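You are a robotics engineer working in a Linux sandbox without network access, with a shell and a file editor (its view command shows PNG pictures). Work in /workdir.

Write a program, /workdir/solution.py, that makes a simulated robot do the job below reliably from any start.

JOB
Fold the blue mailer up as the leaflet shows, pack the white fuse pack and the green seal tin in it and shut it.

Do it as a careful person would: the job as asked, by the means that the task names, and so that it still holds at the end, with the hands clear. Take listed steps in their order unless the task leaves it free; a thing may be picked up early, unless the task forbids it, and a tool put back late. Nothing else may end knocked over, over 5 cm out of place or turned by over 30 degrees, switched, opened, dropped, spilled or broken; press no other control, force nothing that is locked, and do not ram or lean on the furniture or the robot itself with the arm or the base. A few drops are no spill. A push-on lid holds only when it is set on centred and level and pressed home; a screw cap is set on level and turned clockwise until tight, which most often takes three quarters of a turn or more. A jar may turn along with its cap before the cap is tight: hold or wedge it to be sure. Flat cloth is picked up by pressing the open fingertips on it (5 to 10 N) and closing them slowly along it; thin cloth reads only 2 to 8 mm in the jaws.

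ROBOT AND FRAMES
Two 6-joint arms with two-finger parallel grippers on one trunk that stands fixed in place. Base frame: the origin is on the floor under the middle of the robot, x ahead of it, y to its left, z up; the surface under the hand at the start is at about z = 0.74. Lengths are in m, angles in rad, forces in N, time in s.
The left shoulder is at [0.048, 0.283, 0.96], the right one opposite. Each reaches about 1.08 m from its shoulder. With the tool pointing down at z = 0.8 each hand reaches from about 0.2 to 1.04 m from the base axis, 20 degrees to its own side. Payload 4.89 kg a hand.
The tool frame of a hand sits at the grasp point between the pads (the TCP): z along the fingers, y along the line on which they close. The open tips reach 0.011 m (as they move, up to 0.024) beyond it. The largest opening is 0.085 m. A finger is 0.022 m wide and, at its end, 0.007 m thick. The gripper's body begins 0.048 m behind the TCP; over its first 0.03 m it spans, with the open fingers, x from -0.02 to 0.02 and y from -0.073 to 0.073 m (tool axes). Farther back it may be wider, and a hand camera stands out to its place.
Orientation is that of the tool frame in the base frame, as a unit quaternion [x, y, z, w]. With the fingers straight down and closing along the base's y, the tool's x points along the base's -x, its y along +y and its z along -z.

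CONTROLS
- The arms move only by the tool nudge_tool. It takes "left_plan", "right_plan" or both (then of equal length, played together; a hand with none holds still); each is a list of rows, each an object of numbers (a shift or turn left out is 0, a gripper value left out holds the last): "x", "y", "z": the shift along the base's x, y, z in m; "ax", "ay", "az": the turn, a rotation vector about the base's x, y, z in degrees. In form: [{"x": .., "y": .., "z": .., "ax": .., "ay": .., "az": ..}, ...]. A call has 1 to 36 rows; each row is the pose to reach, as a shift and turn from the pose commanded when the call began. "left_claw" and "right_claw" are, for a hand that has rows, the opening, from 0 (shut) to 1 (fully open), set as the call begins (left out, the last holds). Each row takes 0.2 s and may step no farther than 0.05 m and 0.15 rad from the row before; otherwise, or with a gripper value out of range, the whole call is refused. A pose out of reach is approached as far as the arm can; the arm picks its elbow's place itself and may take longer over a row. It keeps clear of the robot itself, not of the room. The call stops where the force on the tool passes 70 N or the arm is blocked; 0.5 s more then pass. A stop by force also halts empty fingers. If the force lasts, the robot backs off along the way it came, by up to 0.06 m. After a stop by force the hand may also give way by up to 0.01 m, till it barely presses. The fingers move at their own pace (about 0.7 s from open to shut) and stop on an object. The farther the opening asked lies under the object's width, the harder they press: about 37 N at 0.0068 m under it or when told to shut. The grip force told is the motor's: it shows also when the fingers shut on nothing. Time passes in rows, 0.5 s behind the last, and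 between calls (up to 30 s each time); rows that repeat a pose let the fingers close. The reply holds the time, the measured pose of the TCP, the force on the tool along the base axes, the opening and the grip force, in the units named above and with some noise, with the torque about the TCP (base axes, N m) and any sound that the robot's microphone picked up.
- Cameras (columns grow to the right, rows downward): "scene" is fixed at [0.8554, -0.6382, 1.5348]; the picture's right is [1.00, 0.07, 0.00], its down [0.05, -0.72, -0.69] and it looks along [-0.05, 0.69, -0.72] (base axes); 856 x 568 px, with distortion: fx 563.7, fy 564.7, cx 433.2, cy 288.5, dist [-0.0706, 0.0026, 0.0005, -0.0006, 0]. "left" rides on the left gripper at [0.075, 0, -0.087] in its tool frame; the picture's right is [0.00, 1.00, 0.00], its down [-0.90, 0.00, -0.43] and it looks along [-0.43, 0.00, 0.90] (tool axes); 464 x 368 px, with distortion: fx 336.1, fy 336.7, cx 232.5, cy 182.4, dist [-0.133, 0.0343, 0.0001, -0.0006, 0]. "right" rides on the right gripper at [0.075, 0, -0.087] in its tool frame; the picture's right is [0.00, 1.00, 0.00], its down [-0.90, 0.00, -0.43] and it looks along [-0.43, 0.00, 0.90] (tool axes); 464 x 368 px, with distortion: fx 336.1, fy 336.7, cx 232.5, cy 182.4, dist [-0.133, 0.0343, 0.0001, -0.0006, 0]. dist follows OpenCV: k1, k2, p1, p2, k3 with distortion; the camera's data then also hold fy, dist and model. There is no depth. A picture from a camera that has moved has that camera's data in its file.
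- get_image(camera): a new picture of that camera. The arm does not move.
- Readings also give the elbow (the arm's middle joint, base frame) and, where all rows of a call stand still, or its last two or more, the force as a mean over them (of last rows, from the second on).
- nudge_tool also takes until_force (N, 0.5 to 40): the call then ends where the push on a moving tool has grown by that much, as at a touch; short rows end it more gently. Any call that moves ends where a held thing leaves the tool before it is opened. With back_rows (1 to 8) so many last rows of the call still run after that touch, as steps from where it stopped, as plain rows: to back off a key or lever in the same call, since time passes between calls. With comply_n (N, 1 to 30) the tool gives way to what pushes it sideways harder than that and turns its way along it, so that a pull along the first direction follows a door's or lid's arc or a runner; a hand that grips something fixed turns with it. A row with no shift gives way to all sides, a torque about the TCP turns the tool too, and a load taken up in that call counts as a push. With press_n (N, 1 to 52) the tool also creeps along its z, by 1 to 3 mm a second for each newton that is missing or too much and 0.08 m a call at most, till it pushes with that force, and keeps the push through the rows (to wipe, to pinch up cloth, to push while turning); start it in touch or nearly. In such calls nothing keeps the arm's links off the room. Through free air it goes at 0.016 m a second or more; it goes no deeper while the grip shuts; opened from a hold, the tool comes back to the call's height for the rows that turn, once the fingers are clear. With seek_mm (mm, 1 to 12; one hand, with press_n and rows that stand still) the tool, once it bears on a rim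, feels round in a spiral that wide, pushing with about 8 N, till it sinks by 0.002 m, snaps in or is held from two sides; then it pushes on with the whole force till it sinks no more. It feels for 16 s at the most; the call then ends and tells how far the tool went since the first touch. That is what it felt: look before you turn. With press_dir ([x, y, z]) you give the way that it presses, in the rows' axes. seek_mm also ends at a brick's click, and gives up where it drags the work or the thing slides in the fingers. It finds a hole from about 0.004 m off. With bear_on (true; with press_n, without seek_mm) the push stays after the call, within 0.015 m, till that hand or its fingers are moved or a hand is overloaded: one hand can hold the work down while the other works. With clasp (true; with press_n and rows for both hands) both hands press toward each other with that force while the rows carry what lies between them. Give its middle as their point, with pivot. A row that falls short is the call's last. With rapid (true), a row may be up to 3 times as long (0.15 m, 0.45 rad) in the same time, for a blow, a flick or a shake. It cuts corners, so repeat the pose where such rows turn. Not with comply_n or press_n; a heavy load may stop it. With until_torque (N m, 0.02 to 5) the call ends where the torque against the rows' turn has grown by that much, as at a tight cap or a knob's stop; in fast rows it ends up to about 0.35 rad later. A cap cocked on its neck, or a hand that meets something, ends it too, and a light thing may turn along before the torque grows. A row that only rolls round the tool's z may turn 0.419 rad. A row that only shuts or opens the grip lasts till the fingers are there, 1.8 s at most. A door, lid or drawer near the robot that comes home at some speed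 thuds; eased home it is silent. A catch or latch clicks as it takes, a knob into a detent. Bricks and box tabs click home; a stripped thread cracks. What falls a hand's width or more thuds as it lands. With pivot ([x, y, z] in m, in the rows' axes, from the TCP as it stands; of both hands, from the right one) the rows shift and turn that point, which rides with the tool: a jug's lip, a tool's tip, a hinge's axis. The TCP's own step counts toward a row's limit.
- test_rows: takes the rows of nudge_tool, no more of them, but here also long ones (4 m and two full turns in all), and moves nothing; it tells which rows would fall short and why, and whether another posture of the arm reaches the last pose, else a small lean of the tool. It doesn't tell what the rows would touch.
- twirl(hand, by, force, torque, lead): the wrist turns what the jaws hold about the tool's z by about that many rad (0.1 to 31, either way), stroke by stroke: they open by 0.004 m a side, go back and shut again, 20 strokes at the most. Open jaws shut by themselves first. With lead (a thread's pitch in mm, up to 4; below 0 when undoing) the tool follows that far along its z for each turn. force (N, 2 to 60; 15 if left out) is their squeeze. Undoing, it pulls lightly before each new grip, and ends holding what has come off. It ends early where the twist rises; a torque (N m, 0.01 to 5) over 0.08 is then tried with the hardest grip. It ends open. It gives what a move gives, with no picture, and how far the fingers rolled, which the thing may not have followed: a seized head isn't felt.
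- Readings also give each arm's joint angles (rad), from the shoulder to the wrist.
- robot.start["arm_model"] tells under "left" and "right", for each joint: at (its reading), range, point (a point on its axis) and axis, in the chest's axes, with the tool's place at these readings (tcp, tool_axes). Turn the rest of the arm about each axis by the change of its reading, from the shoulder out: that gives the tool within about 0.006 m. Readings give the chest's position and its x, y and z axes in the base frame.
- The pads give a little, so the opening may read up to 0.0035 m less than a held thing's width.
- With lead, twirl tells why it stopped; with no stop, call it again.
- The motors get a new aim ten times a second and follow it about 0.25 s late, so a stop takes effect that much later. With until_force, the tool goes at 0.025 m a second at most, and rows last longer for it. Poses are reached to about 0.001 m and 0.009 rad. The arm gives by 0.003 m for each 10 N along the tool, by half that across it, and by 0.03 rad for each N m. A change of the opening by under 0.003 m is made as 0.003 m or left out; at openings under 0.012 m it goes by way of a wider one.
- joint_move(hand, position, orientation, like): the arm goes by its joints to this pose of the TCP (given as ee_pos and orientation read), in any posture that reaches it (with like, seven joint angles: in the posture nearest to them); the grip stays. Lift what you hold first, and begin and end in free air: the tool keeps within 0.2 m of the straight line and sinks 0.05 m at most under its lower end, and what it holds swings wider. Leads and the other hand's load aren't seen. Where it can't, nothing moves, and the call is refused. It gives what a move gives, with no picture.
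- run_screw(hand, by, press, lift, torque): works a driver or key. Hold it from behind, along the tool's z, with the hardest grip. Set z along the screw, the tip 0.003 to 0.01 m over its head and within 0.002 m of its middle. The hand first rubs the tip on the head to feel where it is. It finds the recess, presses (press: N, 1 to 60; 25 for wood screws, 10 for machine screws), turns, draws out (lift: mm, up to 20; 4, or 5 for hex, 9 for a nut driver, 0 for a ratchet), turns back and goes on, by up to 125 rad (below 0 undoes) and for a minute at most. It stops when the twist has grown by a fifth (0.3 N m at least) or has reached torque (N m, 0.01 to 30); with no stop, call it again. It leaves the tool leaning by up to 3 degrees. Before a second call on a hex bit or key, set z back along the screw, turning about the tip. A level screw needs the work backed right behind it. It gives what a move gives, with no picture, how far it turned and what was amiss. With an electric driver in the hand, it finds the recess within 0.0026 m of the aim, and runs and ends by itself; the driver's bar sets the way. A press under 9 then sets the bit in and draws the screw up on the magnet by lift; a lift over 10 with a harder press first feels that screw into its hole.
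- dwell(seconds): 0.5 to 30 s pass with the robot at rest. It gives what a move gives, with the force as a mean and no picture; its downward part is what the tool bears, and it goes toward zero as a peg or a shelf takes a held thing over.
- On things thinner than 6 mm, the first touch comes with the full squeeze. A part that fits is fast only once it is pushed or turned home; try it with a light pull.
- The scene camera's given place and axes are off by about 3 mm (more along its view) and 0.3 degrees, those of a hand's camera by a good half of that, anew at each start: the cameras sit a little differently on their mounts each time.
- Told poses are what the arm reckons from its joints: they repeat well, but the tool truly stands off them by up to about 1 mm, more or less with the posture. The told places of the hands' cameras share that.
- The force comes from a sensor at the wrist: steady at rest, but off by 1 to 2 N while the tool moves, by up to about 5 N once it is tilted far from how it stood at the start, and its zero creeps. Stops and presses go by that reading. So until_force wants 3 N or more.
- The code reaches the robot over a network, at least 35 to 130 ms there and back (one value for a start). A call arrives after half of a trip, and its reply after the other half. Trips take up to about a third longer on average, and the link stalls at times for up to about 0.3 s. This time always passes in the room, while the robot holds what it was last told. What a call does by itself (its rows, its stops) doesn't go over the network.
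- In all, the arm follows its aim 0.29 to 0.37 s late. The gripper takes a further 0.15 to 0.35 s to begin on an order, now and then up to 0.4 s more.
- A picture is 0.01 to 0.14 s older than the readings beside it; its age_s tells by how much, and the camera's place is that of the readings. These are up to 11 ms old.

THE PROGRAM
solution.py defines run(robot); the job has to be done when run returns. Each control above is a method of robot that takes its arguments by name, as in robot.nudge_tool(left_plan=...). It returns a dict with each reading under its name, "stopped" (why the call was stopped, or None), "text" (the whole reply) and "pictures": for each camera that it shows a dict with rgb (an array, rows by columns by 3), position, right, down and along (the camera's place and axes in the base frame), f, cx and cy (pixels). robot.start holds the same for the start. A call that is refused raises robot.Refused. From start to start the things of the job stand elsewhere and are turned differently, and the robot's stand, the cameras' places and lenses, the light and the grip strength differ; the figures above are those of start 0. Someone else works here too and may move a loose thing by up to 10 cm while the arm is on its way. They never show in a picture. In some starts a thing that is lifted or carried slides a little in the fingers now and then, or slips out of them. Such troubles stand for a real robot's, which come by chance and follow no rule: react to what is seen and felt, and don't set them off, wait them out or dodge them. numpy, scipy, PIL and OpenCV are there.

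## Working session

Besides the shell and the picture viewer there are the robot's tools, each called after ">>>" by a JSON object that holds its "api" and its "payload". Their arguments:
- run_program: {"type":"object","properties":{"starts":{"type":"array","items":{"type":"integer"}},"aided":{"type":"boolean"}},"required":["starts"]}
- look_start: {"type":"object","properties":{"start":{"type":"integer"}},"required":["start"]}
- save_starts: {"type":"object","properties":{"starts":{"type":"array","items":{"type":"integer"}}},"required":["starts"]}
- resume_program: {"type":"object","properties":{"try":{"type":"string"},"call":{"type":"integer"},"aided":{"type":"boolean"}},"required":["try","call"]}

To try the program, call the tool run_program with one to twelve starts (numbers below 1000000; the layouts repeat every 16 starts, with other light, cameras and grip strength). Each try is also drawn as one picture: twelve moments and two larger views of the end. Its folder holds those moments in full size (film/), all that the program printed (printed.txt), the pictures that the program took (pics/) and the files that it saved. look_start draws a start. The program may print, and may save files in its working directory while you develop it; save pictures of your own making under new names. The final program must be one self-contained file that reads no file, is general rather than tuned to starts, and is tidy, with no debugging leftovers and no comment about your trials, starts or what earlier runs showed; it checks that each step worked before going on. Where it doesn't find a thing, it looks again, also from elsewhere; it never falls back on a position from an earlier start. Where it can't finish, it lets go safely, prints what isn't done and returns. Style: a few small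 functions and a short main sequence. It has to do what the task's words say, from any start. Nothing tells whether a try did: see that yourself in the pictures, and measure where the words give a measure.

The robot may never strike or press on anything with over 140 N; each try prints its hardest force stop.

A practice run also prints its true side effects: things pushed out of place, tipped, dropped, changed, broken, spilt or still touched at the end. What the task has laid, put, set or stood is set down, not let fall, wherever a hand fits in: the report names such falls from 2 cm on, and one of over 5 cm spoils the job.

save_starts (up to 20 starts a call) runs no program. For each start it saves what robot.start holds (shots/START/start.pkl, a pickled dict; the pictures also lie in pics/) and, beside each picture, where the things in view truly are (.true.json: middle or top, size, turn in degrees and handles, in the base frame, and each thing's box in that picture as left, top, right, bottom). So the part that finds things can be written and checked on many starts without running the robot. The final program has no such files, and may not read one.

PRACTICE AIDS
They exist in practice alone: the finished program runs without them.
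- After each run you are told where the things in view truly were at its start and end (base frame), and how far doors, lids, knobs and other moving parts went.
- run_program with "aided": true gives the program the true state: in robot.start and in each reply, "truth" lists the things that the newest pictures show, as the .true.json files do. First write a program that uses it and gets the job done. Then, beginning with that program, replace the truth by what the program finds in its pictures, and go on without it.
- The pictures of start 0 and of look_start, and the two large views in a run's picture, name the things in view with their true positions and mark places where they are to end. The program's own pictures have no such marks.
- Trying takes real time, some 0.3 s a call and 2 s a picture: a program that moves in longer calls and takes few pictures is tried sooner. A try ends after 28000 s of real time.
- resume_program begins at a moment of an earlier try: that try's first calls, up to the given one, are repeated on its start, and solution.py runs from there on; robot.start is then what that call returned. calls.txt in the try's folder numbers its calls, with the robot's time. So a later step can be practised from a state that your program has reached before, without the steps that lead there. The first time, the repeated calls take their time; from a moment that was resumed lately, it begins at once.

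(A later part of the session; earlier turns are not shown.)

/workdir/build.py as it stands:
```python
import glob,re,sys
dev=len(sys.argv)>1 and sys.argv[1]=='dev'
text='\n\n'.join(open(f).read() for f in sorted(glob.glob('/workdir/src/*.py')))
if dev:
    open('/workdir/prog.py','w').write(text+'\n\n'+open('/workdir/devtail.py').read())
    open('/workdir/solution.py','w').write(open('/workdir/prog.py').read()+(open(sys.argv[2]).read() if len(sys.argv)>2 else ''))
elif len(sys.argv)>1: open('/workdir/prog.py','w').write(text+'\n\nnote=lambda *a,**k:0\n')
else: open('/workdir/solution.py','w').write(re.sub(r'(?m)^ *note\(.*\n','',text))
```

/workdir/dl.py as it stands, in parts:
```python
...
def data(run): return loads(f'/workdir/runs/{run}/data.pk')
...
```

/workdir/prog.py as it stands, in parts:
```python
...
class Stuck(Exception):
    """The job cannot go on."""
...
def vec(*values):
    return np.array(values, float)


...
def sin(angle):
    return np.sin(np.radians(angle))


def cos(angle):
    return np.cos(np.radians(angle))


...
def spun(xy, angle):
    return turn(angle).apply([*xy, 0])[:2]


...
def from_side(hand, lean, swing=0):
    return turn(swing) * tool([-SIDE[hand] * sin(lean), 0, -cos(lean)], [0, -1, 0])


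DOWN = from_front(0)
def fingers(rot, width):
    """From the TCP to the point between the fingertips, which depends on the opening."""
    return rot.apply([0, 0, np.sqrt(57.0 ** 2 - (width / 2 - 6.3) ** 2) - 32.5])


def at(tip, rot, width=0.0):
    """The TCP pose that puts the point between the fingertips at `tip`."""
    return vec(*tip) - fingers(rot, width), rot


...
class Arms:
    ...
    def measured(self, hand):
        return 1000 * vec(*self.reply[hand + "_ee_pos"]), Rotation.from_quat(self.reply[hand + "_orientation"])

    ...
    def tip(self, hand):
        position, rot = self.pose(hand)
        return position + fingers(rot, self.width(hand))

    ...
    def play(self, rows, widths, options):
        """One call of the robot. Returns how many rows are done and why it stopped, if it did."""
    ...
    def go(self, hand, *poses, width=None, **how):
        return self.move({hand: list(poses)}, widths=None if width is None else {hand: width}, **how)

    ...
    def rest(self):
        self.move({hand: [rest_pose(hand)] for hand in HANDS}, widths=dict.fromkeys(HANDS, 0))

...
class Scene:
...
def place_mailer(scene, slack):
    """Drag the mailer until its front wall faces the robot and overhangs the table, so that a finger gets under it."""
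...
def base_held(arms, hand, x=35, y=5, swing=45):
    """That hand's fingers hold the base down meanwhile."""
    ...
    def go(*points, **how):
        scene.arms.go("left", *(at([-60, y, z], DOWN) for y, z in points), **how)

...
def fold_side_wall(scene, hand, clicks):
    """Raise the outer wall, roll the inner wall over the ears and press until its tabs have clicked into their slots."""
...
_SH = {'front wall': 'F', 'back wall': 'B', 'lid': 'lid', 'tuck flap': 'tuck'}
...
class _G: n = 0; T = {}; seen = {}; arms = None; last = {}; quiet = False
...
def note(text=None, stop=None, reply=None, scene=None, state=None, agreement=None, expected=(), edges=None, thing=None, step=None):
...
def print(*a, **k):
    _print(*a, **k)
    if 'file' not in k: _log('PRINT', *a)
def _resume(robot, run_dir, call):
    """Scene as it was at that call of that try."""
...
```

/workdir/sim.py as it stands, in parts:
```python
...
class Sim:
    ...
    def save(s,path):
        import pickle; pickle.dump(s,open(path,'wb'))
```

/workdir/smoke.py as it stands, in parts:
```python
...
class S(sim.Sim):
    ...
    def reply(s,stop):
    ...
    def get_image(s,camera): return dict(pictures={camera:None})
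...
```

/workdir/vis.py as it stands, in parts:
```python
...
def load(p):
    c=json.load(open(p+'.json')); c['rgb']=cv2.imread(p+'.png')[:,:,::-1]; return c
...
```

```bash
cd /workdir && for s in 16 17 19 23 24 25; do echo == $s; grep -E "STOP|PRINT|pressed|edges" runs/041_start$s/log.txt | cut -c1-150; done
```

```text
== 16
9 LOC [ 847.1   98.8 -235.6] err [-0.9 -0.2 -0.6] ag 0.98  edges [627.1 627. ] mounts [-1.5  1.4 -3.3  0.2 -0.  -0.  -0.6  1.8 -0.3  0.1  0.2 -0.1]  t
199    pressed l[-4  0 14]w0 r[-1  0 18]w0
229    pressed l[-2  0 20]w0 r[-3 -1 15]w0
336    STOP stopped in row 4 (left hand): the held thing left the tool; the commanded pose is now the measured one l[-1  1  2]w60 r[ 1 -1 -1]w30 []
353    STOP stopped in row 2 (right hand): the held thing left the tool; the commanded pose is now the measured one l[-1  1  6]w61 r[-2  0  2]w48 []
357    STOP stopped in row 5 (right hand): the held thing left the tool; the commanded pose is now the measured one l[0 2 6]w60 r[1 0 3]w38 []
362    STOP stopped in row 4 (left hand): the held thing left the tool; the commanded pose is now the measured one l[0 0 1]w60 r[1 0 0]w38 []
367 PRINT The mailer is folded, packed and shut.
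== 17
9 LOC [876.5 -17.1  71.5] err [ 0.5 -0.1  0.5] ag 0.99  edges [584.3 581.7] mounts [-0.5 -0.7 -3.3 -0.1  0.1  0.   0.4  1.  -2.6  0.  -0.  -0. ]  t=6.
211    STOP stopped in row 1 (left hand): the held thing left the tool; the commanded pose is now the measured one l[0 0 2]w30 r[-1 -1  1]w0 []
221    pressed l[-4  0 14]w0 r[-2 -2 19]w0
251    pressed l[-2  1 20]w0 r[-5  0 16]w0
358    STOP stopped in row 4 (left hand): the held thing left the tool; the commanded pose is now the measured one l[-1  0  0]w60 r[ 0 -1  0]w30 []
381    STOP stopped in row 4 (left hand): the held thing left the tool; the commanded pose is now the measured one l[-1  0  0]w60 r[-1 -1  0]w40 []
386 PRINT The mailer is folded, packed and shut.
== 19
9 LOC [ 762.4 -127.3  -48.8] err [0.4 0.7 0.2] ag 0.98  edges [580.7 581.1] mounts [ 1.8  0.7 -1.8  0.1 -0.2 -0.  -1.3  0.3  0.3 -0.   0.2 -0.1]  t=7.
183    pressed l[-3  0 14]w0 r[ 0 -1 18]w0
203    STOP stopped in row 2 (right hand): the held thing left the tool; the commanded pose is now the measured one l[-1  0  3]w0 r[0 0 0]w37 []
214    pressed l[-2  0 23]w0 r[-4  1 14]w0
321    STOP stopped in row 4 (left hand): the held thing left the tool; the commanded pose is now the measured one l[ 0  0 -2]w60 r[0 0 0]w30 []
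344    STOP stopped in row 4 (left hand): the held thing left the tool; the commanded pose is now the measured one l[ 0 -1 -2]w60 r[0 0 0]w38 []
349 PRINT The mailer is folded, packed and shut.
== 23
9 LOC [ 742.8   27.7 -112.4] err [ 0.8 -0.3 -0.4] ag 0.98  edges [581.  580.3] mounts [ 0.7  0.5 -1.6  0.1 -0.1 -0.1 -0.   1.  -2.7  0.1 -0.1 -0.1]  t
191    pressed l[-6  0 17]w0 r[-2  0 21]w0
221    pressed l[ 0 -1 21]w0 r[-2  0 15]w0
330    STOP stopped in row 4 (left hand): the held thing left the tool; the commanded pose is now the measured one l[ 0 -2  0]w59 r[0 0 1]w30 []
353    STOP stopped in row 4 (left hand): the held thing left the tool; the commanded pose is now the measured one l[ 0 -1 -1]w60 r[1 0 1]w40 []
358 PRINT The mailer is folded, packed and shut.
== 24
9 LOC [ 757.5   -8.9 -127. ] err [ 0.5  0.1 -0. ] ag 0.97  edges [578.3 580.4] mounts [ 0.9  1.  -0.7  0.2 -0.1 -0.1 -0.1 -0.2  0.2  0.1 -0.  -0.1]  t
195    pressed l[-4  1 16]w0 r[-1  2 18]w0
212    STOP stopped in row 3 (right hand): the held thing left the tool; the commanded pose is now the measured one l[0 2 2]w0 r[-1  1  1]w55 []
225    pressed l[ 0  2 18]w0 r[-4  1 14]w0
334    STOP stopped in row 4 (left hand): the held thing left the tool; the commanded pose is now the measured one l[1 0 0]w60 r[-2  1 -1]w30 []
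358    STOP stopped in row 4 (left hand): the held thing left the tool; the commanded pose is now the measured one l[0 0 0]w57 r[-1  1  0]w40 []
363 PRINT The mailer is folded, packed and shut.
== 25
9 LOC [ 868.2  -32.7 -232.8] err [ 0.2 -0.7  0.2] ag 0.98  edges [579.9 579.4] mounts [ 0.7  0.7  0.2  0.1  0.  -0.  -0.   0.7  0.4  0.1  0.1 -0.1]  t
190    STOP stopped in row 3 (left hand): the held thing left the tool; the commanded pose is now the measured one l[-2  0  3]w54 r[-1  0  2]w0 []
203    pressed l[-3  0 15]w0 r[-3  1 24]w0
233    pressed l[-1  1 21]w0 r[-3  1 16]w0
342    STOP stopped in row 4 (left hand): the held thing left the tool; the commanded pose is now the measured one l[-1  1  1]w51 r[0 1 0]w30 []
359    STOP stopped in row 2 (right hand): the held thing left the tool; the commanded pose is now the measured one l[-1  2  4]w60 r[-4  0  4]w40 []
366    STOP stopped in row 4 (left hand): the held thing left the tool; the commanded pose is now the measured one l[-1  1  1]w60 r[0 1 0]w39 []
371 PRINT The mailer is folded, packed and shut.
```

```bash
cd /workdir && cat > snip.py <<'E'

def run(robot):
    scene = _resume(robot, '041_start20', 206); arms = scene.arms; hand = 'right'; g = 1
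    def roll(angle):
        lean, along = np.interp(angle, (0, 90, 160), (62, 30, 0)), np.interp(angle, (90, 135, 158), (52, 48, 56))
        x = np.interp(angle, (0, 90, 180), (98.3, 95, 91.4)) - along * sin(angle) + 1.5 * cos(angle)
        z = np.interp(angle, (0, 90, 180), (70, 68, 64.5)) + along * cos(angle) + 1.5 * sin(angle)
        width = 66 if angle <= 90 else (100 - x) / cos(lean)
        return at(vec(g * x, -10, z) - width / 2 * vec(-g * cos(lean), 0, sin(lean)), from_side(hand, lean), width), width
    note(text='at 206')
    for c in ('scene', 'left', 'right'): robot.get_image(camera=c)
    print({k: v.get('now') for k, v in _G.seen.items()})
    try:
        for a in range(4, 50, 4):
            arms.go(hand, roll(a)[0], speed=30, spin=15); note(text=f'roll {a} {arms.reply["left_moment"]} {arms.reply["right_moment"]}')
            if a in (12, 20):
                for c in ('scene', 'right'): robot.get_image(camera=c)
    except Trouble as t: print(t)
    for c in ('scene', 'left', 'right'): robot.get_image(camera=c)
E
python3 build.py dev snip.py
```

```text
(no output)
```

>>> {"api": "resume_program", "payload": {"try": "041_start20", "call": 206, "aided": true}}

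```text
start 20: the program ran to its end; ended at 422 s after 8 calls; force stops 1, the hardest at 70 N; side effects: kit box is still touched; kit box right inner is still touched; picture: runs/042_start20/film.png
truly, at the start (base frame, m): blue mailer middle [0.727, 0.085, 0.741], turned -105.0 degrees; white fuse pack middle [0.962, 0.362, 0.749], turned -3.0 degrees; blue mailer inside top [0.73, 0.084, 0.743], turned -105.0 degrees; green seal tin middle [0.719, -0.257, 0.749], turned 127.0 degrees; blue mailer right inner wall middle [0.677, -0.108, 0.741], turned to 0.0 degrees (shut 90.0, open 0.0); blue mailer right wall top middle [0.685, -0.075, 0.741], turned to 0.0 degrees (shut 90.0, open 0.0); blue mailer left inner wall middle [0.776, 0.278, 0.741], turned to 0.0 degrees (shut 90.0, open 0.0); blue mailer left front ear middle [0.671, 0.225, 0.741], turned to -0.0 degrees (shut 90.0, open 0.0); blue mailer right outer wall middle [0.694, -0.041, 0.741], turned to -0.0 degrees (shut 90.0, open 0.0); blue mailer right front ear middle [0.61, -0.01, 0.741], turned to -0.0 degrees (shut 90.0, open 0.0); blue mailer left wall top middle [0.768, 0.244, 0.741], turned to 0.0 degrees (shut 90.0, open 0.0); blue mailer left outer wall middle [0.759, 0.211, 0.741], turned to -0.0 degrees (shut 90.0, open 0.0); blue mailer right back ear middle [0.783, -0.055, 0.741], turned to 0.0 degrees (shut 90.0, open 0.0); blue mailer left back ear middle [0.843, 0.18, 0.741], turned to 0.0 degrees (shut 90.0, open 0.0); blue mailer right lid wing middle [0.873, -0.067, 0.741], turned to 0.0 degrees (shut 90.0, open 0.0); blue mailer front wall middle [0.639, 0.107, 0.741], turned to 0.0 degrees (shut 90.0, open 0.0)
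truly, at the end (base frame, m): blue mailer middle [0.611, 0.0, 0.741], turned -91.0 degrees; white fuse pack middle [0.735, 0.401, 0.749], turned 0.0 degrees; blue mailer inside top [0.615, 0.0, 0.743], turned -91.0 degrees; green seal tin middle [0.83, -0.4, 0.749], turned 127.0 degrees; blue mailer right inner wall middle [0.609, -0.1, 0.842], turned to 4.2 degrees (shut 90.0, open 0.0); blue mailer right wall top middle [0.609, -0.103, 0.808], turned to 4.8 degrees (shut 90.0, open 0.0); blue mailer left inner wall middle [0.612, 0.092, 0.774], turned to 91.0 degrees (shut 90.0, open 0.0); blue mailer left outer wall middle [0.612, 0.099, 0.773], turned to 89.5 degrees (shut 90.0, open 0.0); blue mailer left wall top middle [0.612, 0.096, 0.805], turned to 88.3 degrees (shut 90.0, open 0.0); blue mailer left front ear middle [0.579, 0.096, 0.772], turned to 89.5 degrees (shut 90.0, open 0.0); blue mailer back wall middle [0.671, 0.0, 0.773], turned to 87.7 degrees (shut 90.0, open 0.0); blue mailer right lid wing middle [0.671, -0.111, 0.863], turned to 5.0 degrees (shut 90.0, open 0.0); blue mailer right outer wall middle [0.609, -0.1, 0.773], turned to 85.7 degrees (shut 90.0, open 0.0); blue mailer front wall middle [0.551, 0.001, 0.773], turned to 88.6 degrees (shut 90.0, open 0.0); blue mailer right front ear middle [0.576, -0.093, 0.772], turned to 91.6 degrees (shut 90.0, open 0.0); blue mailer right back ear middle [0.643, -0.094, 0.773], turned to 91.9 degrees (shut 90.0, open 0.0)
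truly, parts that move: blue mailer right inner wall turns from 90 (shut) to 0 (open) degrees: 0 at the start, -10.7 to 4.3 on the way, 4.2 at the end; blue mailer right wall top turns from 90 (shut) to 0 (open) degrees: 0 at the start, -8.3 to 4.9 on the way, 4.8 at the end; blue mailer left inner wall turns from 90 (shut) to 0 (open) degrees: 0 at the start, 0 to 109.4 on the way, 91 at the end; blue mailer left front ear turns from 90 (shut) to 0 (open) degrees: -0 at the start, -32.1 to 154.4 on the way, 89.5 at the end; blue mailer right outer wall turns from 90 (shut) to 0 (open) degrees: -0 at the start, -0 to 85.7 on the way, 85.7 at the end; blue mailer right front ear turns from 90 (shut) to 0 (open) degrees: -0 at the start, -32.1 to 157.4 on the way, 91.6 at the end; blue mailer left wall top turns from 90 (shut) to 0 (open) degrees: 0 at the start, 0 to 99 on the way, 88.3 at the end; blue mailer left outer wall turns from 90 (shut) to 0 (open) degrees: -0 at the start, -0 to 90.1 on the way, 89.5 at the end
{'blue mailer': None, 'white fuse pack': None, 'blue mailer inside': None, 'green seal tin': None, 'blue mailer right wall top': 1.6, 'blue mailer right inner wall': 1.1, 'blue mailer left inner wall': 91.0, 'blue mailer right outer wall': 68.9, 'blue mailer left outer wall': 89.5, 'blue mailer left back ear': 89.5, 'blue mailer right front ear': 91.7, 'blue mailer left front ear': 89.5, 'blue mailer back wall': 86.6, 'blue mailer left wall top': 88.3, 'blue mailer front wall': 88.6, 'blue mailer right back ear': 91.9, 'blue mailer right lid wing': 16.3}
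stopped in row 2 (left hand): the force on the tool passed its limit at 70 N (the readings are from after the stop); the commanded pose is now the measured one
```

```bash
cd /workdir && cut -c1-200 runs/042_start20/log.txt; ls runs/042_start20/pics | head -30; python3 - <<'E'
from PIL import Image
import glob
fs=sorted(glob.glob('/workdir/runs/042_start20/pics/*.png'))
fs=fs[-6:]
print(fs)
ims=[Image.open(f).convert('RGB') for f in fs]
W=Image.new('RGB',(1600,900))
x=0;y=0
for i,im in enumerate(ims):
    im=im.resize((int(im.width*440/im.height),440)); 
    if i==3: x=0;y=450
    W.paste(im.crop((max(0,(im.width-530)//2),0,max(0,(im.width-530)//2)+530,440)),(x,y)); x+=533
W.save('/workdir/view/a.png')
E
```

```text
207    at 206 l[-2  4 34]w0 r[-6 -9 -2]w70
210 PRINT {'blue mailer': None, 'white fuse pack': None, 'blue mailer inside': None, 'green seal tin': None, 'blue mailer right wall top': 1.6, 'blue mailer right inner wall': 1.1, 'blue mailer left i
211    STOP stopped in row 2 (left hand): the force on the tool passed its limit at 70 N (the readings are from after the  l[ 0 -1  3]w0 r[-4 -2  1]w68 []
211 PRINT stopped in row 2 (left hand): the force on the tool passed its limit at 70 N (the readings are from after the stop); the commanded pose is now the measured one
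244_scene.json
244_scene.png
245_left.json
245_left.png
246_right.json
246_right.png
248_scene.json
248_scene.png
249_left.json
249_left.png
250_right.json
250_right.png
['/workdir/runs/042_start20/pics/244_scene.png', '/workdir/runs/042_start20/pics/245_left.png', '/workdir/runs/042_start20/pics/246_right.png', '/workdir/runs/042_start20/pics/248_scene.png', '/workdir/runs/042_start20/pics/249_left.png', '/workdir/runs/042_start20/pics/250_right.png']
```

View /workdir/view/a.png

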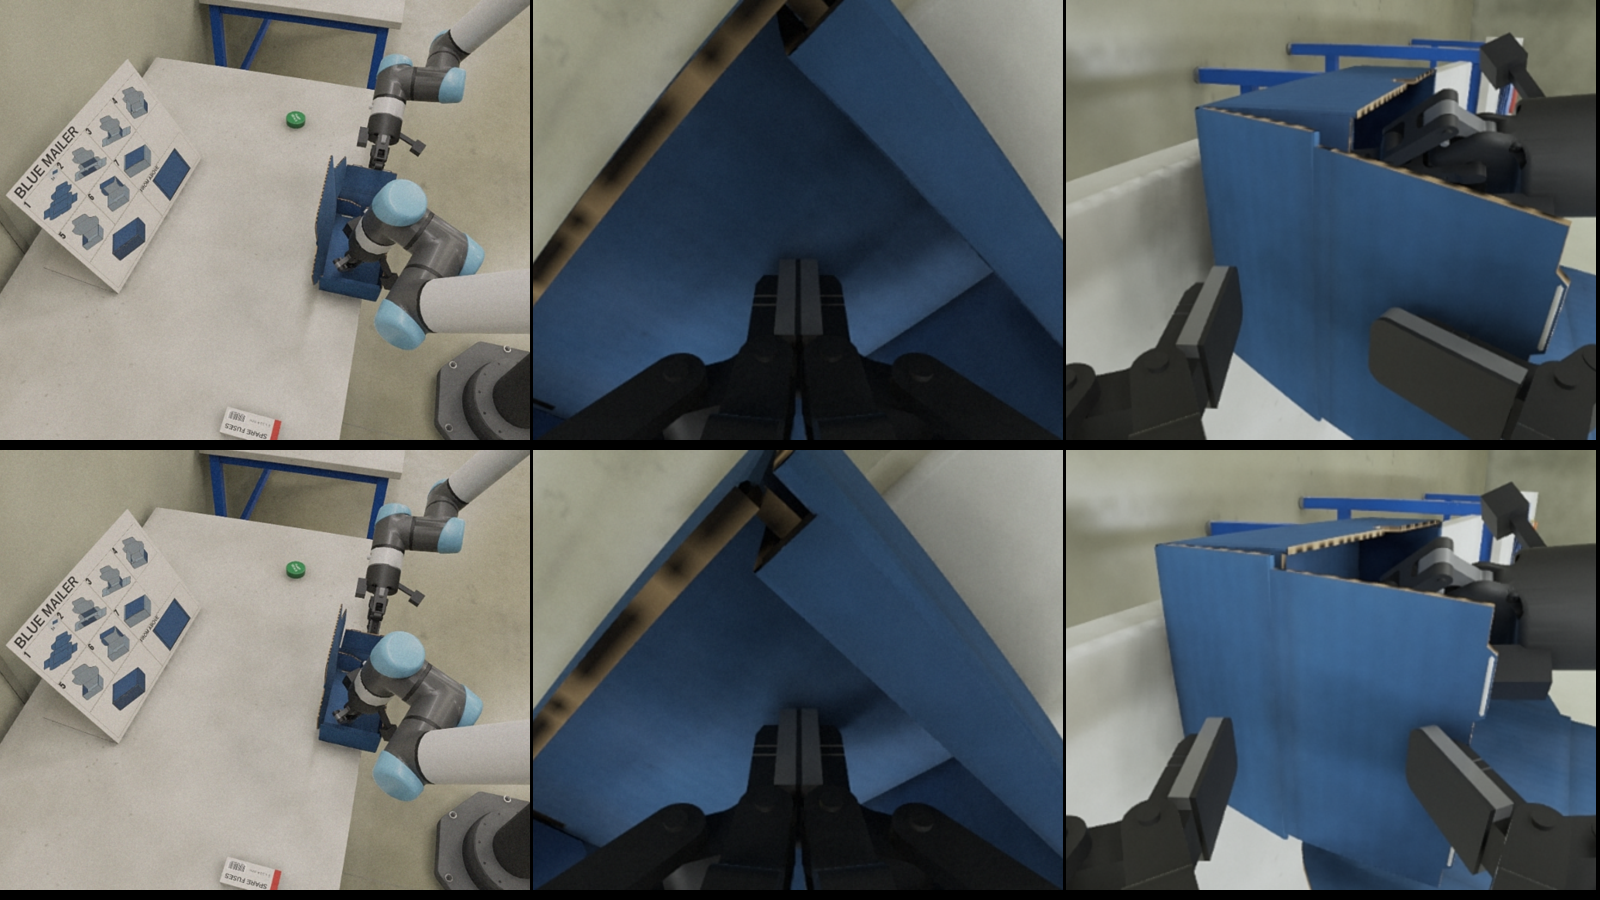

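```bash
cd /workdir && cat > ang.py <<'E'
import pickle,sys,glob,re
for d in sys.argv[1:]:
    print('==',d)
    steps=[int(l.split()[0]) for l in open(f'runs/{d}/log.txt') if ' STEP ' in l]
    with open(f'runs/{d}/data.pk','rb') as f:
        D=[]
        while f.peek(1): D.append(pickle.load(f))
    out=[]
    for a,b in zip(D,D[1:]):
        if b['n']==a['n']+1 and a['cam']=='left' and steps[1]<=b['n']<=steps[4]:
            t={k[12:]:v['now'] for k,v in (a['truth']|b['truth']).items() if 'now' in v}
            if t.get('back wall',90)<5: continue
            out.append(f"{b['n']}:"+' '.join(f"{s}{t[k]:.0f}" for s,k in (('B','back wall'),('lid','lid'),('Rw','right lid wing'),('Lw','left lid wing'),('F','front wall')) if k in t))
    print(' | '.join(out))
E
python3 ang.py 041_start16 041_start17 041_start19 041_start20 041_start22 041_start23 041_start24 041_start25 039_start13 039_start5
```

```text
== 041_start16
98:lid0 Rw6 Lw1 | 114:lid0 Rw6 Lw1 | 138:lid0 Rw6 Lw1 | 161:lid0 Rw6 Lw0 | 176:lid0 Rw6 Lw0 | 206:lid0 Rw6 Lw0 | 236:lid0 Rw6 Lw0 | 242:lid0 Rw6 Lw0
== 041_start17
110:lid0 Rw6 Lw1 | 126:lid0 Rw6 Lw1 | 150:lid0 Rw6 Lw1 | 173:lid0 Rw6 Lw1 | 188:lid0 Rw6 Lw1 | 198:lid0 Rw6 Lw1 | 228:lid0 Rw6 Lw1 | 258:lid0 Rw6 Lw1 | 264:lid0 Rw6 Lw1
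== 041_start19
75:lid0 Rw6 Lw0 | 90:lid0 Rw6 Lw0 | 113:lid0 Rw6 Lw0 | 136:Rw6 Lw0 | 151:lid0 Rw6 Lw0 | 161:lid0 Rw6 Lw0 | 190:lid0 Rw6 Lw0 | 221:lid0 Rw6 Lw0 | 227:lid0 Rw6 Lw0
== 041_start20
40:Rw0 F0 | 51:Rw0 F0 | 90:lid0 Rw6 Lw0 | 106:lid0 Rw6 Lw0 | 130:lid0 Rw6 Lw0 | 153:Rw6 Lw0 | 168:lid0 Rw6 Lw0 | 197:lid0 Rw6 Lw0 | 216:lid0 Rw5 Lw0 | 226:lid0 Rw5 Lw0 | 256:lid0 Rw5 Lw0 | 262:lid0 Rw5 Lw0
== 041_start22
80:Rw1 F0 | 119:lid0 Rw6 Lw1 | 134:lid0 Rw6 Lw1 | 157:lid0 Rw6 Lw1 | 180:Rw6 Lw1 | 195:lid0 Rw6 Lw1 | 224:lid0 Rw6 Lw1 | 254:lid0 Rw6 Lw1 | 260:lid0 Rw6 Lw1
== 041_start23
49:Rw0 F0 | 89:lid0 Rw6 Lw0 | 104:lid0 Rw6 Lw0 | 128:lid0 Rw6 Lw0 | 152:lid0 Rw6 Lw0 | 168:lid0 Rw6 Lw0 | 198:lid0 Rw6 Lw0 | 228:lid0 Rw6 Lw0 | 234:lid0 Rw6 Lw0
== 041_start24
87:lid0 Rw6 Lw0 | 102:lid0 Rw6 Lw0 | 125:Rw6 Lw0 | 148:Rw6 Lw0 | 163:lid0 Rw6 Lw0 | 173:lid0 Rw6 Lw0 | 202:lid0 Rw6 Lw0 | 232:lid0 Rw6 Lw0 | 238:lid0 Rw6 Lw0
== 041_start25
99:lid0 Rw6 Lw1 | 115:lid0 Rw6 Lw1 | 139:lid0 Rw6 Lw1 | 163:lid0 Rw6 Lw1 | 179:lid0 Rw6 Lw1 | 210:lid0 Rw5 Lw0 | 240:lid0 Rw5 Lw0 | 246:lid0 Rw5 Lw0
== 039_start13
67:lid0 Rw6 Lw0 | 82:lid0 Rw6 Lw0 | 105:lid0 Rw6 Lw0 | 128:Rw6 Lw0 | 143:lid0 Rw6 Lw0 | 172:lid0 Rw6 Lw0 | 201:lid-1 Rw5 Lw0 | 207:lid-0 Rw5 Lw0
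== 039_start5
36:Rw0 F0 | 76:lid0 Rw6 Lw0 | 92:lid0 Rw6 Lw0 | 115:lid0 Rw6 Lw0 | 139:Rw6 Lw0 | 155:lid0 Rw6 Lw0 | 185:lid0 Rw6 Lw0 | 214:lid0 Rw6 Lw0 | 220:lid0 Rw6 Lw0
```

```bash
cd /workdir && cat > snip.py <<'E'

def angles(robot, tag):
    _G.seen = {}
    for c in ('scene', 'left', 'right'): robot.get_image(camera=c)
    print(tag, {_SH[k[12:]]: v['now'] for k, v in _G.seen.items() if 'now' in v and _SH[k[12:]] in ('F', 'B', 'lid', 'Rw', 'Lw', 'Rt', 'Ri', 'Lt', 'Li', 'tuck')})

def run(robot):
    scene = _resume(robot, '041_start20', 153); arms = scene.arms
    angles(robot, 'before')
    def go(*points, **how):
        scene.arms.go("left", *(at([-60, y, z], DOWN) for y, z in points), **how)
    for yb, yf in ((84, -74), (78, -72), (72, -71), (66, -70)):
        with base_held(scene.arms, "right"):
            go((20, 270), (180, 270), (180, 205))
            go((yb, 212), speed=60)
            go((120, 212), (120, 270), (-20, 270), (-110, 90), (-110, 40))
            go((yf, 42), speed=40)
            go((-105, 42), (-105, 100))
        arms.rest()
        angles(robot, (yb, yf))
    fold_side_wall(scene, 'right', 2); arms.rest(); angles(robot, 'right locked')
    fold_side_wall(scene, 'left', 4); arms.rest(); angles(robot, 'left locked')
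E
python3 build.py dev snip.py
```

```text
(no output)
```

>>> {"api": "resume_program", "payload": {"try": "041_start20", "call": 153, "aided": true}}

```text
start 20: the program ran to its end; ended at 543 s after 141 calls; force stops 0; side effects: none; picture: runs/043_start20/film.png
truly, at the start (base frame, m): blue mailer middle [0.727, 0.085, 0.741], turned -105.0 degrees; white fuse pack middle [0.962, 0.362, 0.749], turned -3.0 degrees; blue mailer inside top [0.73, 0.084, 0.743], turned -105.0 degrees; green seal tin middle [0.719, -0.257, 0.749], turned 127.0 degrees; blue mailer right inner wall middle [0.677, -0.108, 0.741], turned to 0.0 degrees (shut 90.0, open 0.0); blue mailer right wall top middle [0.685, -0.075, 0.741], turned to 0.0 degrees (shut 90.0, open 0.0); blue mailer left inner wall middle [0.776, 0.278, 0.741], turned to 0.0 degrees (shut 90.0, open 0.0); blue mailer left front ear middle [0.671, 0.225, 0.741], turned to -0.0 degrees (shut 90.0, open 0.0); blue mailer right outer wall middle [0.694, -0.041, 0.741], turned to -0.0 degrees (shut 90.0, open 0.0); blue mailer right front ear middle [0.61, -0.01, 0.741], turned to -0.0 degrees (shut 90.0, open 0.0); blue mailer left wall top middle [0.768, 0.244, 0.741], turned to 0.0 degrees (shut 90.0, open 0.0); blue mailer left outer wall middle [0.759, 0.211, 0.741], turned to -0.0 degrees (shut 90.0, open 0.0); blue mailer right back ear middle [0.783, -0.055, 0.741], turned to 0.0 degrees (shut 90.0, open 0.0); blue mailer left back ear middle [0.843, 0.18, 0.741], turned to 0.0 degrees (shut 90.0, open 0.0); blue mailer right lid wing middle [0.873, -0.067, 0.741], turned to 0.0 degrees (shut 90.0, open 0.0); blue mailer front wall middle [0.639, 0.107, 0.741], turned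 to 0.0 degrees (shut 90.0, open 0.0)
truly, at the end (base frame, m): blue mailer middle [0.612, 0.0, 0.741], turned -88.0 degrees; white fuse pack middle [0.735, 0.401, 0.749], turned 0.0 degrees; blue mailer inside top [0.616, 0.0, 0.743], turned -88.0 degrees; green seal tin middle [0.83, -0.4, 0.749], turned 127.0 degrees; blue mailer left lid wing middle [0.672, 0.112, 0.863], turned to 0.1 degrees (shut 90.0, open 0.0); blue mailer right lid wing middle [0.676, -0.109, 0.863], turned to 6.3 degrees (shut 90.0, open 0.0); blue mailer right inner wall middle [0.616, -0.12, 0.805], turned to 63.9 degrees (shut 90.0, open 0.0); blue mailer tuck flap middle [0.679, 0.002, 0.947], turned to -0.0 degrees (shut 90.0, open 0.0); blue mailer left wall top middle [0.61, 0.095, 0.804], turned to 92.6 degrees (shut 90.0, open 0.0); blue mailer right wall top middle [0.616, -0.147, 0.786], turned to 45.1 degrees (shut 90.0, open 0.0); blue mailer right front ear middle [0.581, -0.096, 0.772], turned to 89.4 degrees (shut 90.0, open 0.0); blue mailer left outer wall middle [0.61, 0.099, 0.773], turned to 89.6 degrees (shut 90.0, open 0.0); blue mailer left inner wall middle [0.61, 0.091, 0.773], turned to 86.7 degrees (shut 90.0, open 0.0); blue mailer right outer wall middle [0.616, -0.122, 0.762], turned to 40.2 degrees (shut 90.0, open 0.0); blue mailer lid middle [0.675, 0.002, 0.862], turned to -0.2 degrees (shut 90.0, open 0.0); blue mailer left back ear middle [0.643, 0.096, 0.773], turned to 89.5 degrees (shut 90.0, open 0.0)
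truly, parts that move: blue mailer right inner wall turns from 90 (shut) to 0 (open) degrees: 0 at the start, 0 to 110.8 on the way, 63.9 at the end; blue mailer right wall top turns from 90 (shut) to 0 (open) degrees: 0 at the start, 0 to 80.1 on the way, 45.1 at the end; blue mailer left inner wall turns from 90 (shut) to 0 (open) degrees: 0 at the start, 0 to 108.9 on the way, 86.7 at the end; blue mailer left front ear turns from 90 (shut) to 0 (open) degrees: -0 at the start, -32.1 to 154.4 on the way, 89.5 at the end; blue mailer right outer wall turns from 90 (shut) to 0 (open) degrees: -0 at the start, -0 to 90.5 on the way, 40.2 at the end; blue mailer right front ear turns from 90 (shut) to 0 (open) degrees: -0 at the start, -32.1 to 157.4 on the way, 89.4 at the end; blue mailer left wall top turns from 90 (shut) to 0 (open) degrees: 0 at the start, 0 to 98.3 on the way, 92.6 at the end; blue mailer left outer wall turns from 90 (shut) to 0 (open) degrees: -0 at the start, -0 to 90.4 on the way, 89.6 at the end
before {'Lw': 0.1, 'Rw': 5.7, 'tuck': -0.0, 'Li': 0.0, 'Ri': -0.0, 'Lt': 0.1, 'Rt': 0.1}
(84, -74) {'Rw': 5.7, 'Lw': 0.1, 'tuck': -0.0, 'lid': 0.3, 'Li': 0.0, 'Ri': -0.0, 'Lt': 0.1, 'Rt': 0.0}
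(78, -72) {'Rw': 5.6, 'Lw': 0.1, 'tuck': -0.0, 'lid': 0.3, 'Li': 0.0, 'Ri': -0.0, 'Lt': 0.1, 'Rt': 0.0}
(72, -71) {'Rw': 5.6, 'Lw': 0.1, 'tuck': -0.0, 'lid': 0.4, 'Li': 0.0, 'Ri': -0.0, 'Lt': 0.1, 'Rt': 0.0}
(66, -70) {'Rw': 5.6, 'Lw': 0.1, 'tuck': -0.0, 'lid': 0.4, 'Li': 0.0, 'Ri': -0.0, 'Lt': 0.1, 'Rt': 0.0}
right locked {'Rw': 6.3, 'Lw': 0.1, 'Ri': 63.9, 'Rt': 45.1, 'tuck': -0.0, 'Li': -0.0, 'Lt': 0.1, 'lid': -0.2}
left locked {'Lw': 0.1, 'Rw': 6.3, 'Ri': 63.9, 'tuck': -0.0, 'Lt': 92.6, 'Rt': 45.1, 'Li': 86.7, 'lid': -0.2}
```

```bash
cd /workdir && grep -v PRINT runs/043_start20/log.txt | cut -c1-170; cat > ang.py <<'E'
import pickle,sys,numpy as np
for d in sys.argv[1:]:
    print('==',d)
    with open(f'runs/{d}/data.pk','rb') as f:
        D=[]
        while f.peek(1): D.append(pickle.load(f))
    out=[];T={}
    for a,b in zip(D,D[1:]+[None]):
        T|=a['truth']
        if b is None or b['n']!=a['n']+1:
            m=T.get('blue mailer'); w=T.get('blue mailer left lid wing')
            if m and w and w['centre'][2]>.85 and abs(w['now'])<3:
                y=np.radians(m['yaw']); ey=np.array([-np.sin(y),np.cos(y)])
                loc=lambda t:(1000*(np.array(t['centre'][:2])-m['centre'][:2])@ey,1000*t['centre'][2]-741.5)
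                r=loc(w); s=f"{a['n']}: B={np.degrees(np.arctan2(r[1],r[0]-59)):.1f}"
                if 'blue mailer front wall' in T: s+=f" F={T['blue mailer front wall']['now']}"
                if 'blue mailer back wall' in T: s+=f" ({T['blue mailer back wall']['now']})"
                out.append(s)
            T={}
    print(' | '.join(out))
E
python3 ang.py 043_start20 041_start20 041_start16 041_start17 041_start19 041_start22 041_start23 041_start24 041_start25
```

```text
233    STOP stopped in row 2 (right hand): the held thing left the tool; the commanded pose is now the measured one l[0 0 3]w0 r[ 0 -1  0]w38 []
244    pressed l[ 1  0 19]w0 r[-4  1 19]w0
247    pressed l[ 1 -1 18]w0 r[-4  1 21]w0
250    pressed l[ 2  0 19]w0 r[-5  1 23]w0
280    HEARD click, click
280    pressed l[-4 -1 18]w0 r[-1  0 18]w0
283    pressed l[-3 -1 21]w0 r[-1  0 18]w0
286    pressed l[-5  0 22]w0 r[-1  0 18]w0
== 043_start20
157: B=79.1 | 173: B=87.2 | 189: B=88.6 | 205: B=90.0 | 221: B=91.0 | 258: B=84.8 | 294: B=87.7
== 041_start20
90: B=90.0 | 106: B=89.1 | 130: B=82.5 | 153: B=79.1 | 168: B=91.0 | 197: B=90.5 | 216: B=88.1 | 226: B=87.7 | 256: B=89.1 | 262: B=89.5 | 264: B=89.5 | 266: B=89.5 | 277: B=89.5 F=89.4 (89.4) | 280: B=89.5 | 286: B=89.5 F=89.4 (89.4) | 289: B=89.5 | 291: B=89.5 | 302: B=89.5 F=89.4 (89.4) | 305: B=89.5 | 322: B=89.0
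== 041_start16
98: B=88.1 | 114: B=87.2 | 138: B=81.0 | 161: B=80.5 | 176: B=89.1 | 206: B=88.6 | 236: B=89.6 | 242: B=89.5 | 244: B=89.5 | 246: B=89.5 | 257: B=89.5 F=89.4 (89.3) | 260: B=89.5 | 266: B=89.5 F=89.4 (89.3) | 269: B=89.5 F=89.4 | 271: B=89.5 | 282: B=89.5 F=89.4 (89.4) | 285: B=89.5 | 302: B=88.6
== 041_start17
110: B=89.1 | 126: B=88.1 | 150: B=81.5 | 173: B=81.5 | 188: B=89.6 | 198: B=89.0 | 228: B=88.5 | 258: B=90.0 | 264: B=89.5 | 266: B=89.5 | 268: B=89.5 | 279: B=89.5 F=89.5 (89.4) | 282: B=89.5 | 288: B=89.5 F=89.5 (89.4) | 291: B=89.5 | 293: B=89.5 | 304: B=89.5 F=89.5 (89.4) | 307: B=89.5 | 324: B=88.5
== 041_start19
75: B=88.6 | 90: B=85.8 | 113: B=80.1 | 136: B=77.7 | 151: B=89.1 | 161: B=89.0 | 190: B=88.5 | 221: B=89.5 | 227: B=89.0 | 229: B=89.0 | 231: B=89.0 | 242: B=89.0 F=89.4 (89.4) | 245: B=89.0 | 251: B=89.0 F=89.4 (89.4) | 254: B=89.0 | 256: B=89.0 | 267: B=89.0 F=89.4 (89.4) | 270: B=89.0 | 287: B=89.0
== 041_start22
119: B=87.6 | 134: B=86.7 | 157: B=80.1 | 180: B=79.6 | 195: B=88.6 | 224: B=88.1 | 254: B=89.6 | 260: B=90.0 | 262: B=90.0 | 264: B=90.0 | 276: B=90.0 F=89.7 (89.4) | 279: B=90.0 | 285: B=90.0 F=89.7 (89.4) | 288: B=90.0 F=89.7 (89.4) | 290: B=90.0 F=89.7 (89.4) | 301: B=90.0 F=89.7 (89.4) | 304: B=90.0 | 321: B=88.6
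== 041_start23
89: B=87.1 | 104: B=85.3 | 128: B=79.6 | 152: B=78.6 | 168: B=88.1 | 198: B=88.6 | 228: B=89.6 | 234: B=90.0 | 236: B=90.0 | 238: B=90.0 | 250: B=90.0 F=90.0 (89.4) | 253: B=90.0 | 259: B=90.0 F=90.0 (89.4) | 262: B=90.0 | 264: B=90.0 | 275: B=90.0 F=90.0 (89.4) | 278: B=90.0 | 295: B=88.6
== 041_start24
87: B=87.6 | 102: B=86.2 | 125: B=79.0 | 148: B=80.1 | 163: B=88.6 | 173: B=88.1 | 202: B=88.6 | 232: B=89.5 | 238: B=90.0 | 240: B=90.0 | 242: B=90.0 | 253: B=90.0 F=89.5 (89.4) | 256: B=90.0 | 262: B=90.0 F=89.5 (89.4) | 265: B=90.0 | 267: B=90.0 | 279: B=90.0 F=89.5 (89.4) | 282: B=90.0 | 299: B=88.5
== 041_start25
99: B=89.5 | 115: B=87.7 | 139: B=81.0 | 163: B=80.5 | 179: B=89.1 | 210: B=88.6 | 240: B=89.6 | 246: B=90.0 | 248: B=90.0 | 250: B=90.0 | 262: B=90.0 F=89.8 (89.4) | 265: B=90.0 | 271: B=90.0 F=89.8 (89.4) | 274: B=90.0 | 276: B=90.0 | 287: B=90.0 F=89.8 (89.4) | 290: B=90.0 | 307: B=88.6
```

```bash
cd /workdir && cat > snip.py <<'E'

def angles(robot, tag, cams=('scene', 'right')):
    _G.seen = {}
    for c in cams: robot.get_image(camera=c)
    m = _G.seen.get('blue mailer')
    note(text=f"{tag} {m and (m['centre'], m['yaw'], m['tilt'])} " + ' '.join(f"{_SH[k[12:]]}={v['now']:.0f}" for k, v in _G.seen.items() if 'now' in v and _SH[k[12:]] in ('F', 'B', 'Rw', 'Ro', 'Rt', 'Ri', 'Rfe', 'Rbe')))

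def run(robot):
    scene = _resume(robot, '041_start20', 153); arms = scene.arms
    move = arms.move
    def spy(paths, **k):
        r = move(paths, **k)
        if 'right' in paths and arms.tip('right')[2] < 200: angles(robot, str(arms.tip('right')))
        return r
    arms.move = spy
    fold_side_wall(scene, 'right', 2); arms.move = move; arms.rest(); angles(robot, 'right locked')
E
python3 build.py dev snip.py
```

```text
(no output)
```

>>> {"api": "resume_program", "payload": {"try": "043_start20", "call": 221, "aided": true}}

```text
start 20: the program ran to its end; ended at 488 s after 87 calls; force stops 0; side effects: none; picture: runs/044_start20/film.png
truly, at the start (base frame, m): blue mailer middle [0.727, 0.085, 0.741], turned -105.0 degrees; white fuse pack middle [0.962, 0.362, 0.749], turned -3.0 degrees; blue mailer inside top [0.73, 0.084, 0.743], turned -105.0 degrees; green seal tin middle [0.719, -0.257, 0.749], turned 127.0 degrees; blue mailer right inner wall middle [0.677, -0.108, 0.741], turned to 0.0 degrees (shut 90.0, open 0.0); blue mailer right wall top middle [0.685, -0.075, 0.741], turned to 0.0 degrees (shut 90.0, open 0.0); blue mailer left inner wall middle [0.776, 0.278, 0.741], turned to 0.0 degrees (shut 90.0, open 0.0); blue mailer left front ear middle [0.671, 0.225, 0.741], turned to -0.0 degrees (shut 90.0, open 0.0); blue mailer right outer wall middle [0.694, -0.041, 0.741], turned to -0.0 degrees (shut 90.0, open 0.0); blue mailer right front ear middle [0.61, -0.01, 0.741], turned to -0.0 degrees (shut 90.0, open 0.0); blue mailer left wall top middle [0.768, 0.244, 0.741], turned to 0.0 degrees (shut 90.0, open 0.0); blue mailer left outer wall middle [0.759, 0.211, 0.741], turned to -0.0 degrees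 (shut 90.0, open 0.0); blue mailer right back ear middle [0.783, -0.055, 0.741], turned to 0.0 degrees (shut 90.0, open 0.0); blue mailer left back ear middle [0.843, 0.18, 0.741], turned to 0.0 degrees (shut 90.0, open 0.0); blue mailer right lid wing middle [0.873, -0.067, 0.741], turned to 0.0 degrees (shut 90.0, open 0.0); blue mailer front wall middle [0.639, 0.107, 0.741], turned to 0.0 degrees (shut 90.0, open 0.0)
truly, at the end (base frame, m): blue mailer middle [0.612, 0.0, 0.741], turned -89.0 degrees; white fuse pack middle [0.735, 0.401, 0.749], turned 0.0 degrees; blue mailer inside top [0.616, 0.0, 0.743], turned -89.0 degrees; green seal tin middle [0.83, -0.4, 0.749], turned 127.0 degrees; blue mailer right lid wing middle [0.685, -0.109, 0.862], turned to 6.0 degrees (shut 90.0, open 0.0); blue mailer left lid wing middle [0.682, 0.112, 0.862], turned to 0.1 degrees (shut 90.0, open 0.0); blue mailer right inner wall middle [0.614, -0.108, 0.808], turned to 64.7 degrees (shut 90.0, open 0.0); blue mailer right wall top middle [0.615, -0.137, 0.794], turned to 44.8 degrees (shut 90.0, open 0.0); blue mailer tuck flap middle [0.695, 0.002, 0.946], turned to -0.0 degrees (shut 90.0, open 0.0); blue mailer right front ear middle [0.58, -0.096, 0.772], turned to 89.5 degrees (shut 90.0, open 0.0); blue mailer left front ear middle [0.576, 0.094, 0.772], turned to 89.7 degrees (shut 90.0, open 0.0); blue mailer right outer wall middle [0.615, -0.118, 0.766], turned to 51.3 degrees (shut 90.0, open 0.0); blue mailer left inner wall middle [0.607, 0.199, 0.742], turned to -0.0 degrees (shut 90.0, open 0.0); blue mailer right back ear middle [0.65, -0.095, 0.775], turned to 87.4 degrees (shut 90.0, open 0.0); blue mailer left wall top middle [0.608, 0.165,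 0.742], turned to 0.1 degrees (shut 90.0, open 0.0); blue mailer lid middle [0.685, 0.002, 0.861], turned to -0.1 degrees (shut 90.0, open 0.0)
truly, parts that move: blue mailer right inner wall turns from 90 (shut) to 0 (open) degrees: 0 at the start, 0 to 109.8 on the way, 64.7 at the end; blue mailer right wall top turns from 90 (shut) to 0 (open) degrees: 0 at the start, 0 to 81.8 on the way, 44.8 at the end; blue mailer left inner wall turns from 90 (shut) to 0 (open) degrees: 0 at the start, 0 to 0 on the way, -0 at the end; blue mailer left front ear turns from 90 (shut) to 0 (open) degrees: -0 at the start, -0 to 89.8 on the way, 89.7 at the end; blue mailer right outer wall turns from 90 (shut) to 0 (open) degrees: -0 at the start, -0 to 90.4 on the way, 51.3 at the end; blue mailer right front ear turns from 90 (shut) to 0 (open) degrees: -0 at the start, -0 to 91.8 on the way, 89.5 at the end; blue mailer left wall top turns from 90 (shut) to 0 (open) degrees: 0 at the start, 0 to 0.1 on the way, 0.1 at the end; blue mailer left outer wall turns from 90 (shut) to 0 (open) degrees: -0 at the start, -0 to 0.4 on the way, 0.4 at the end
```

```bash
cd /workdir && grep -v PRINT runs/044_start20/log.txt | cut -c1-210
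```

```text
162    [208.8 -52.  -20.2] ([0.611, -0.001, 0.741], -89.0, 0) B=90 F=89 Ri=-0 Rt=0 Ro=0 Rbe=92 l[-3  2 20]w0 r[-3 -2  1]w0
165    [125.7 -10.   88. ] ([0.612, -0.001, 0.741], -89.0, 0) Ri=3 Rt=3 F=89 B=80 Ro=73 Rfe=92 Rbe=92 Rw=6 l[-2  2 20]w0 r[-4 -2  3]w0
168    [134.7 -10.   81.9] ([0.612, -0.001, 0.741], -89.0, 0) Ri=3 Rt=3 F=89 B=80 Ro=67 Rfe=92 Rbe=92 Rw=6 l[-2  2 20]w0 r[-4 -1  2]w0
171    [115.4 -10.   92.9] ([0.612, -0.001, 0.741], -89.0, 0) Ri=4 Rt=5 F=89 B=80 Ro=86 Rfe=92 Rbe=92 Rw=6 l[-2  2 19]w0 r[-3 -2  2]w66
174    [ 71.8 -10.   53.3] ([0.612, -0.001, 0.741], -89.0, 0) Rt=71 Ri=15 Ro=90 Rfe=92 Rbe=93 F=89 B=81 Rw=6 l[-1  1 19]w0 r[-2  0  4]w67
177    [ 74.1 -10.   38.1] ([0.612, -0.001, 0.741], -89.0, 0) Rt=77 Ri=36 Ro=90 Rfe=92 Rbe=96 F=89 B=82 Rw=6 l[-1  1 18]w0 r[-1 -1  4]w54
180    [ 79.1 -10.   29.3] ([0.612, -0.001, 0.741], -89.0, 0) Ri=57 Rt=79 Ro=90 Rfe=92 Rbe=94 F=89 B=82 Rw=6 l[-1  1 19]w0 r[0 0 3]w42
183    [ 81.5 -10.   21. ] ([0.612, -0.001, 0.741], -89.0, 0) Ri=67 Ro=90 Rt=80 Rfe=92 Rbe=93 F=89 B=83 Rw=6 l[-2  1 19]w0 r[0 0 3]w37
186    [ 85.  -10.   13.7] ([0.612, -0.001, 0.741], -89.0, 0) Ri=78 Ro=89 Rfe=92 Rt=81 Rbe=91 F=89 B=83 Rw=6 l[ 0  0 19]w0 r[ 1 -2  3]w29
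189    [ 89. -10.  12.] ([0.612, -0.001, 0.741], -89.0, 0) Ri=86 Ro=89 Rfe=91 Rt=82 Rbe=90 F=88 B=83 Rw=6 l[ 0  0 19]w0 r[-1 -2  6]w21
192    [ 93. -10.  12.] ([0.612, 0.0, 0.741], -89.0, 0) Ri=110 Ro=90 Rfe=90 Rt=69 Rbe=90 F=88 B=83 Rw=6 l[ 0  0 19]w0 r[ 0 -1  0]w14
195    [ 95.  -10.   11.7] ([0.612, 0.0, 0.741], -89.0, 0) Ri=110 Ro=90 Rfe=90 Rt=70 Rbe=90 F=88 B=83 Rw=6 l[ 0  0 19]w0 r[ 2 -1  0]w9
198    [ 95.  -10.    7.7] ([0.612, 0.0, 0.741], -89.0, 0) Ri=110 Ro=90 Rfe=90 Rt=70 Rbe=90 F=88 B=83 Rw=6 l[ 0  1 18]w0 r[ 0 -2 10]w9
201    [ 95. -10.   8.] ([0.612, 0.0, 0.741], -89.0, 0) Ri=108 Ro=90 Rfe=90 Rt=70 Rbe=90 F=88 B=83 Rw=6 l[ 0  1 18]w0 r[ 0 -1  0]w25
204    [ 95. -10.  83.] ([0.612, 0.0, 0.741], -89.0, 0) Rt=70 F=88 Ri=108 B=83 Ro=90 Rfe=90 Rw=6 Rbe=90 l[ 0  0 18]w0 r[ 0 -1 -1]w25
207    [ 95. -10.  83.] ([0.612, 0.0, 0.741], -89.0, 0) Rt=70 F=88 Ri=108 B=83 Ro=90 Rfe=90 Rw=6 Rbe=90 l[ 0  0 19]w0 r[ 0 -1  0]w0
210    [ 92. -10.  72.] ([0.612, 0.0, 0.741], -89.0, 0) Rt=70 Ri=108 Ro=90 Rfe=90 F=88 B=83 Rbe=90 Rw=6 l[-1  0 19]w0 r[ 1 -1  0]w0
213    [ 92.  -10.   58.5] ([0.612, 0.0, 0.741], -89.0, 0) Rt=69 Ri=109 Ro=90 Rfe=90 F=88 B=83 Rbe=90 Rw=6 l[ 1  0 18]w0 r[-4 -3 20]w0
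213    pressed l[ 1  0 18]w0 r[-4 -3 20]w0
216    [ 92.  -10.   88.5] ([0.612, 0.0, 0.741], -89.0, 0) Rt=69 F=88 B=83 Ri=109 Ro=90 Rfe=90 Rw=6 Rbe=90 l[-1  1 19]w0 r[ 0 -1  0]w0
219    [ 92. -30.  72.] ([0.612, 0.0, 0.741], -89.0, 0) Rt=69 Rfe=90 Ri=109 Ro=90 F=88 B=83 Rbe=90 Rw=6 l[ 0  0 18]w0 r[ 0 -1  0]w0
222    [ 92. -30.  57.] ([0.612, 0.0, 0.741], -89.0, 0) Rt=69 Rfe=90 Ri=109 Ro=90 F=88 B=83 Rbe=90 Rw=6 l[ 1  0 18]w0 r[-5 -4 25]w0
222    pressed l[ 1  0 18]w0 r[-5 -4 25]w0
225    [ 92. -30.  87.] ([0.612, 0.0, 0.741], -89.0, 0) Rt=69 F=88 B=83 Rfe=90 Ri=109 Ro=90 Rbe=90 Rw=6 l[ 0  0 18]w0 r[ 0 -1  0]w0
228    [92.  0. 72.] ([0.612, 0.0, 0.741], -89.0, 0) Rt=69 Ri=109 Ro=90 Rfe=90 Rbe=90 F=88 B=83 Rw=6 l[-1  0 19]w0 r[ 0 -1  0]w0
231    [92.  0. 56.] ([0.612, 0.0, 0.741], -89.0, 0) Rt=70 Ri=109 Ro=90 Rfe=90 Rbe=90 F=88 B=83 Rw=6 l[ 2  0 17]w0 r[-9 -2 27]w0
231    pressed l[ 2  0 17]w0 r[-9 -2 27]w0
234    [92.  0. 86.] ([0.612, 0.0, 0.741], -89.0, 0) Rt=69 F=88 Ri=109 B=83 Rw=6 Ro=90 Rfe=90 Rbe=90 l[ 0  0 19]w0 r[ 0 -1  0]w0
240    right locked ([0.612, 0.0, 0.741], -89.0, 0) Rw=6 Ri=65 Rt=45 Rfe=90 Ro=51 Rbe=87 l[ 0  0 -1]w0 r[-2 -1  1]w0
```

```bash
cd /workdir && cat > snip.py <<'E'

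def run(robot):
    scene = _resume(robot, '041_start22', 34); arms = scene.arms
    move = arms.move
    def spy(paths, speed=200, **k):
        if speed != 50: return move(paths, speed=speed, **k)
        rows = arms.rows(paths, speed, 40); note(text=f'rows {len(rows)}')
        for i in range(0, 14):
            if i in (0, 7, 8, 9):
                _G.seen = {}; robot.get_image(camera='right'); m = _G.seen.get('blue mailer')
                if m:
                    p = arms.measured('right'); tip = p[0] + fingers(p[1], 0)
                    note(text=f"{m['centre']} {m['yaw']} {m['tilt']} finger in box {spun(tip[:2] - 1000 * vec(*m['centre'][:2]), -m['yaw'])} z {tip[2] - 740:.1f} " + str({_SH[k[12:]]: v['now'] for k, v in _G.seen.items() if abs(v.get('now', 0)) > 0.4}))
            done, stop = arms.play(rows[i:i + 1], {}, {}); note(text=f'row {i + 1}')
            if stop: break
        robot.get_image(camera='right'); robot.get_image(camera='scene')
        raise Stuck('end')
    arms.move = spy
    with suppress(Stuck): place_mailer(scene, 6)
E
python3 build.py dev snip.py
```

```text
(no output)
```

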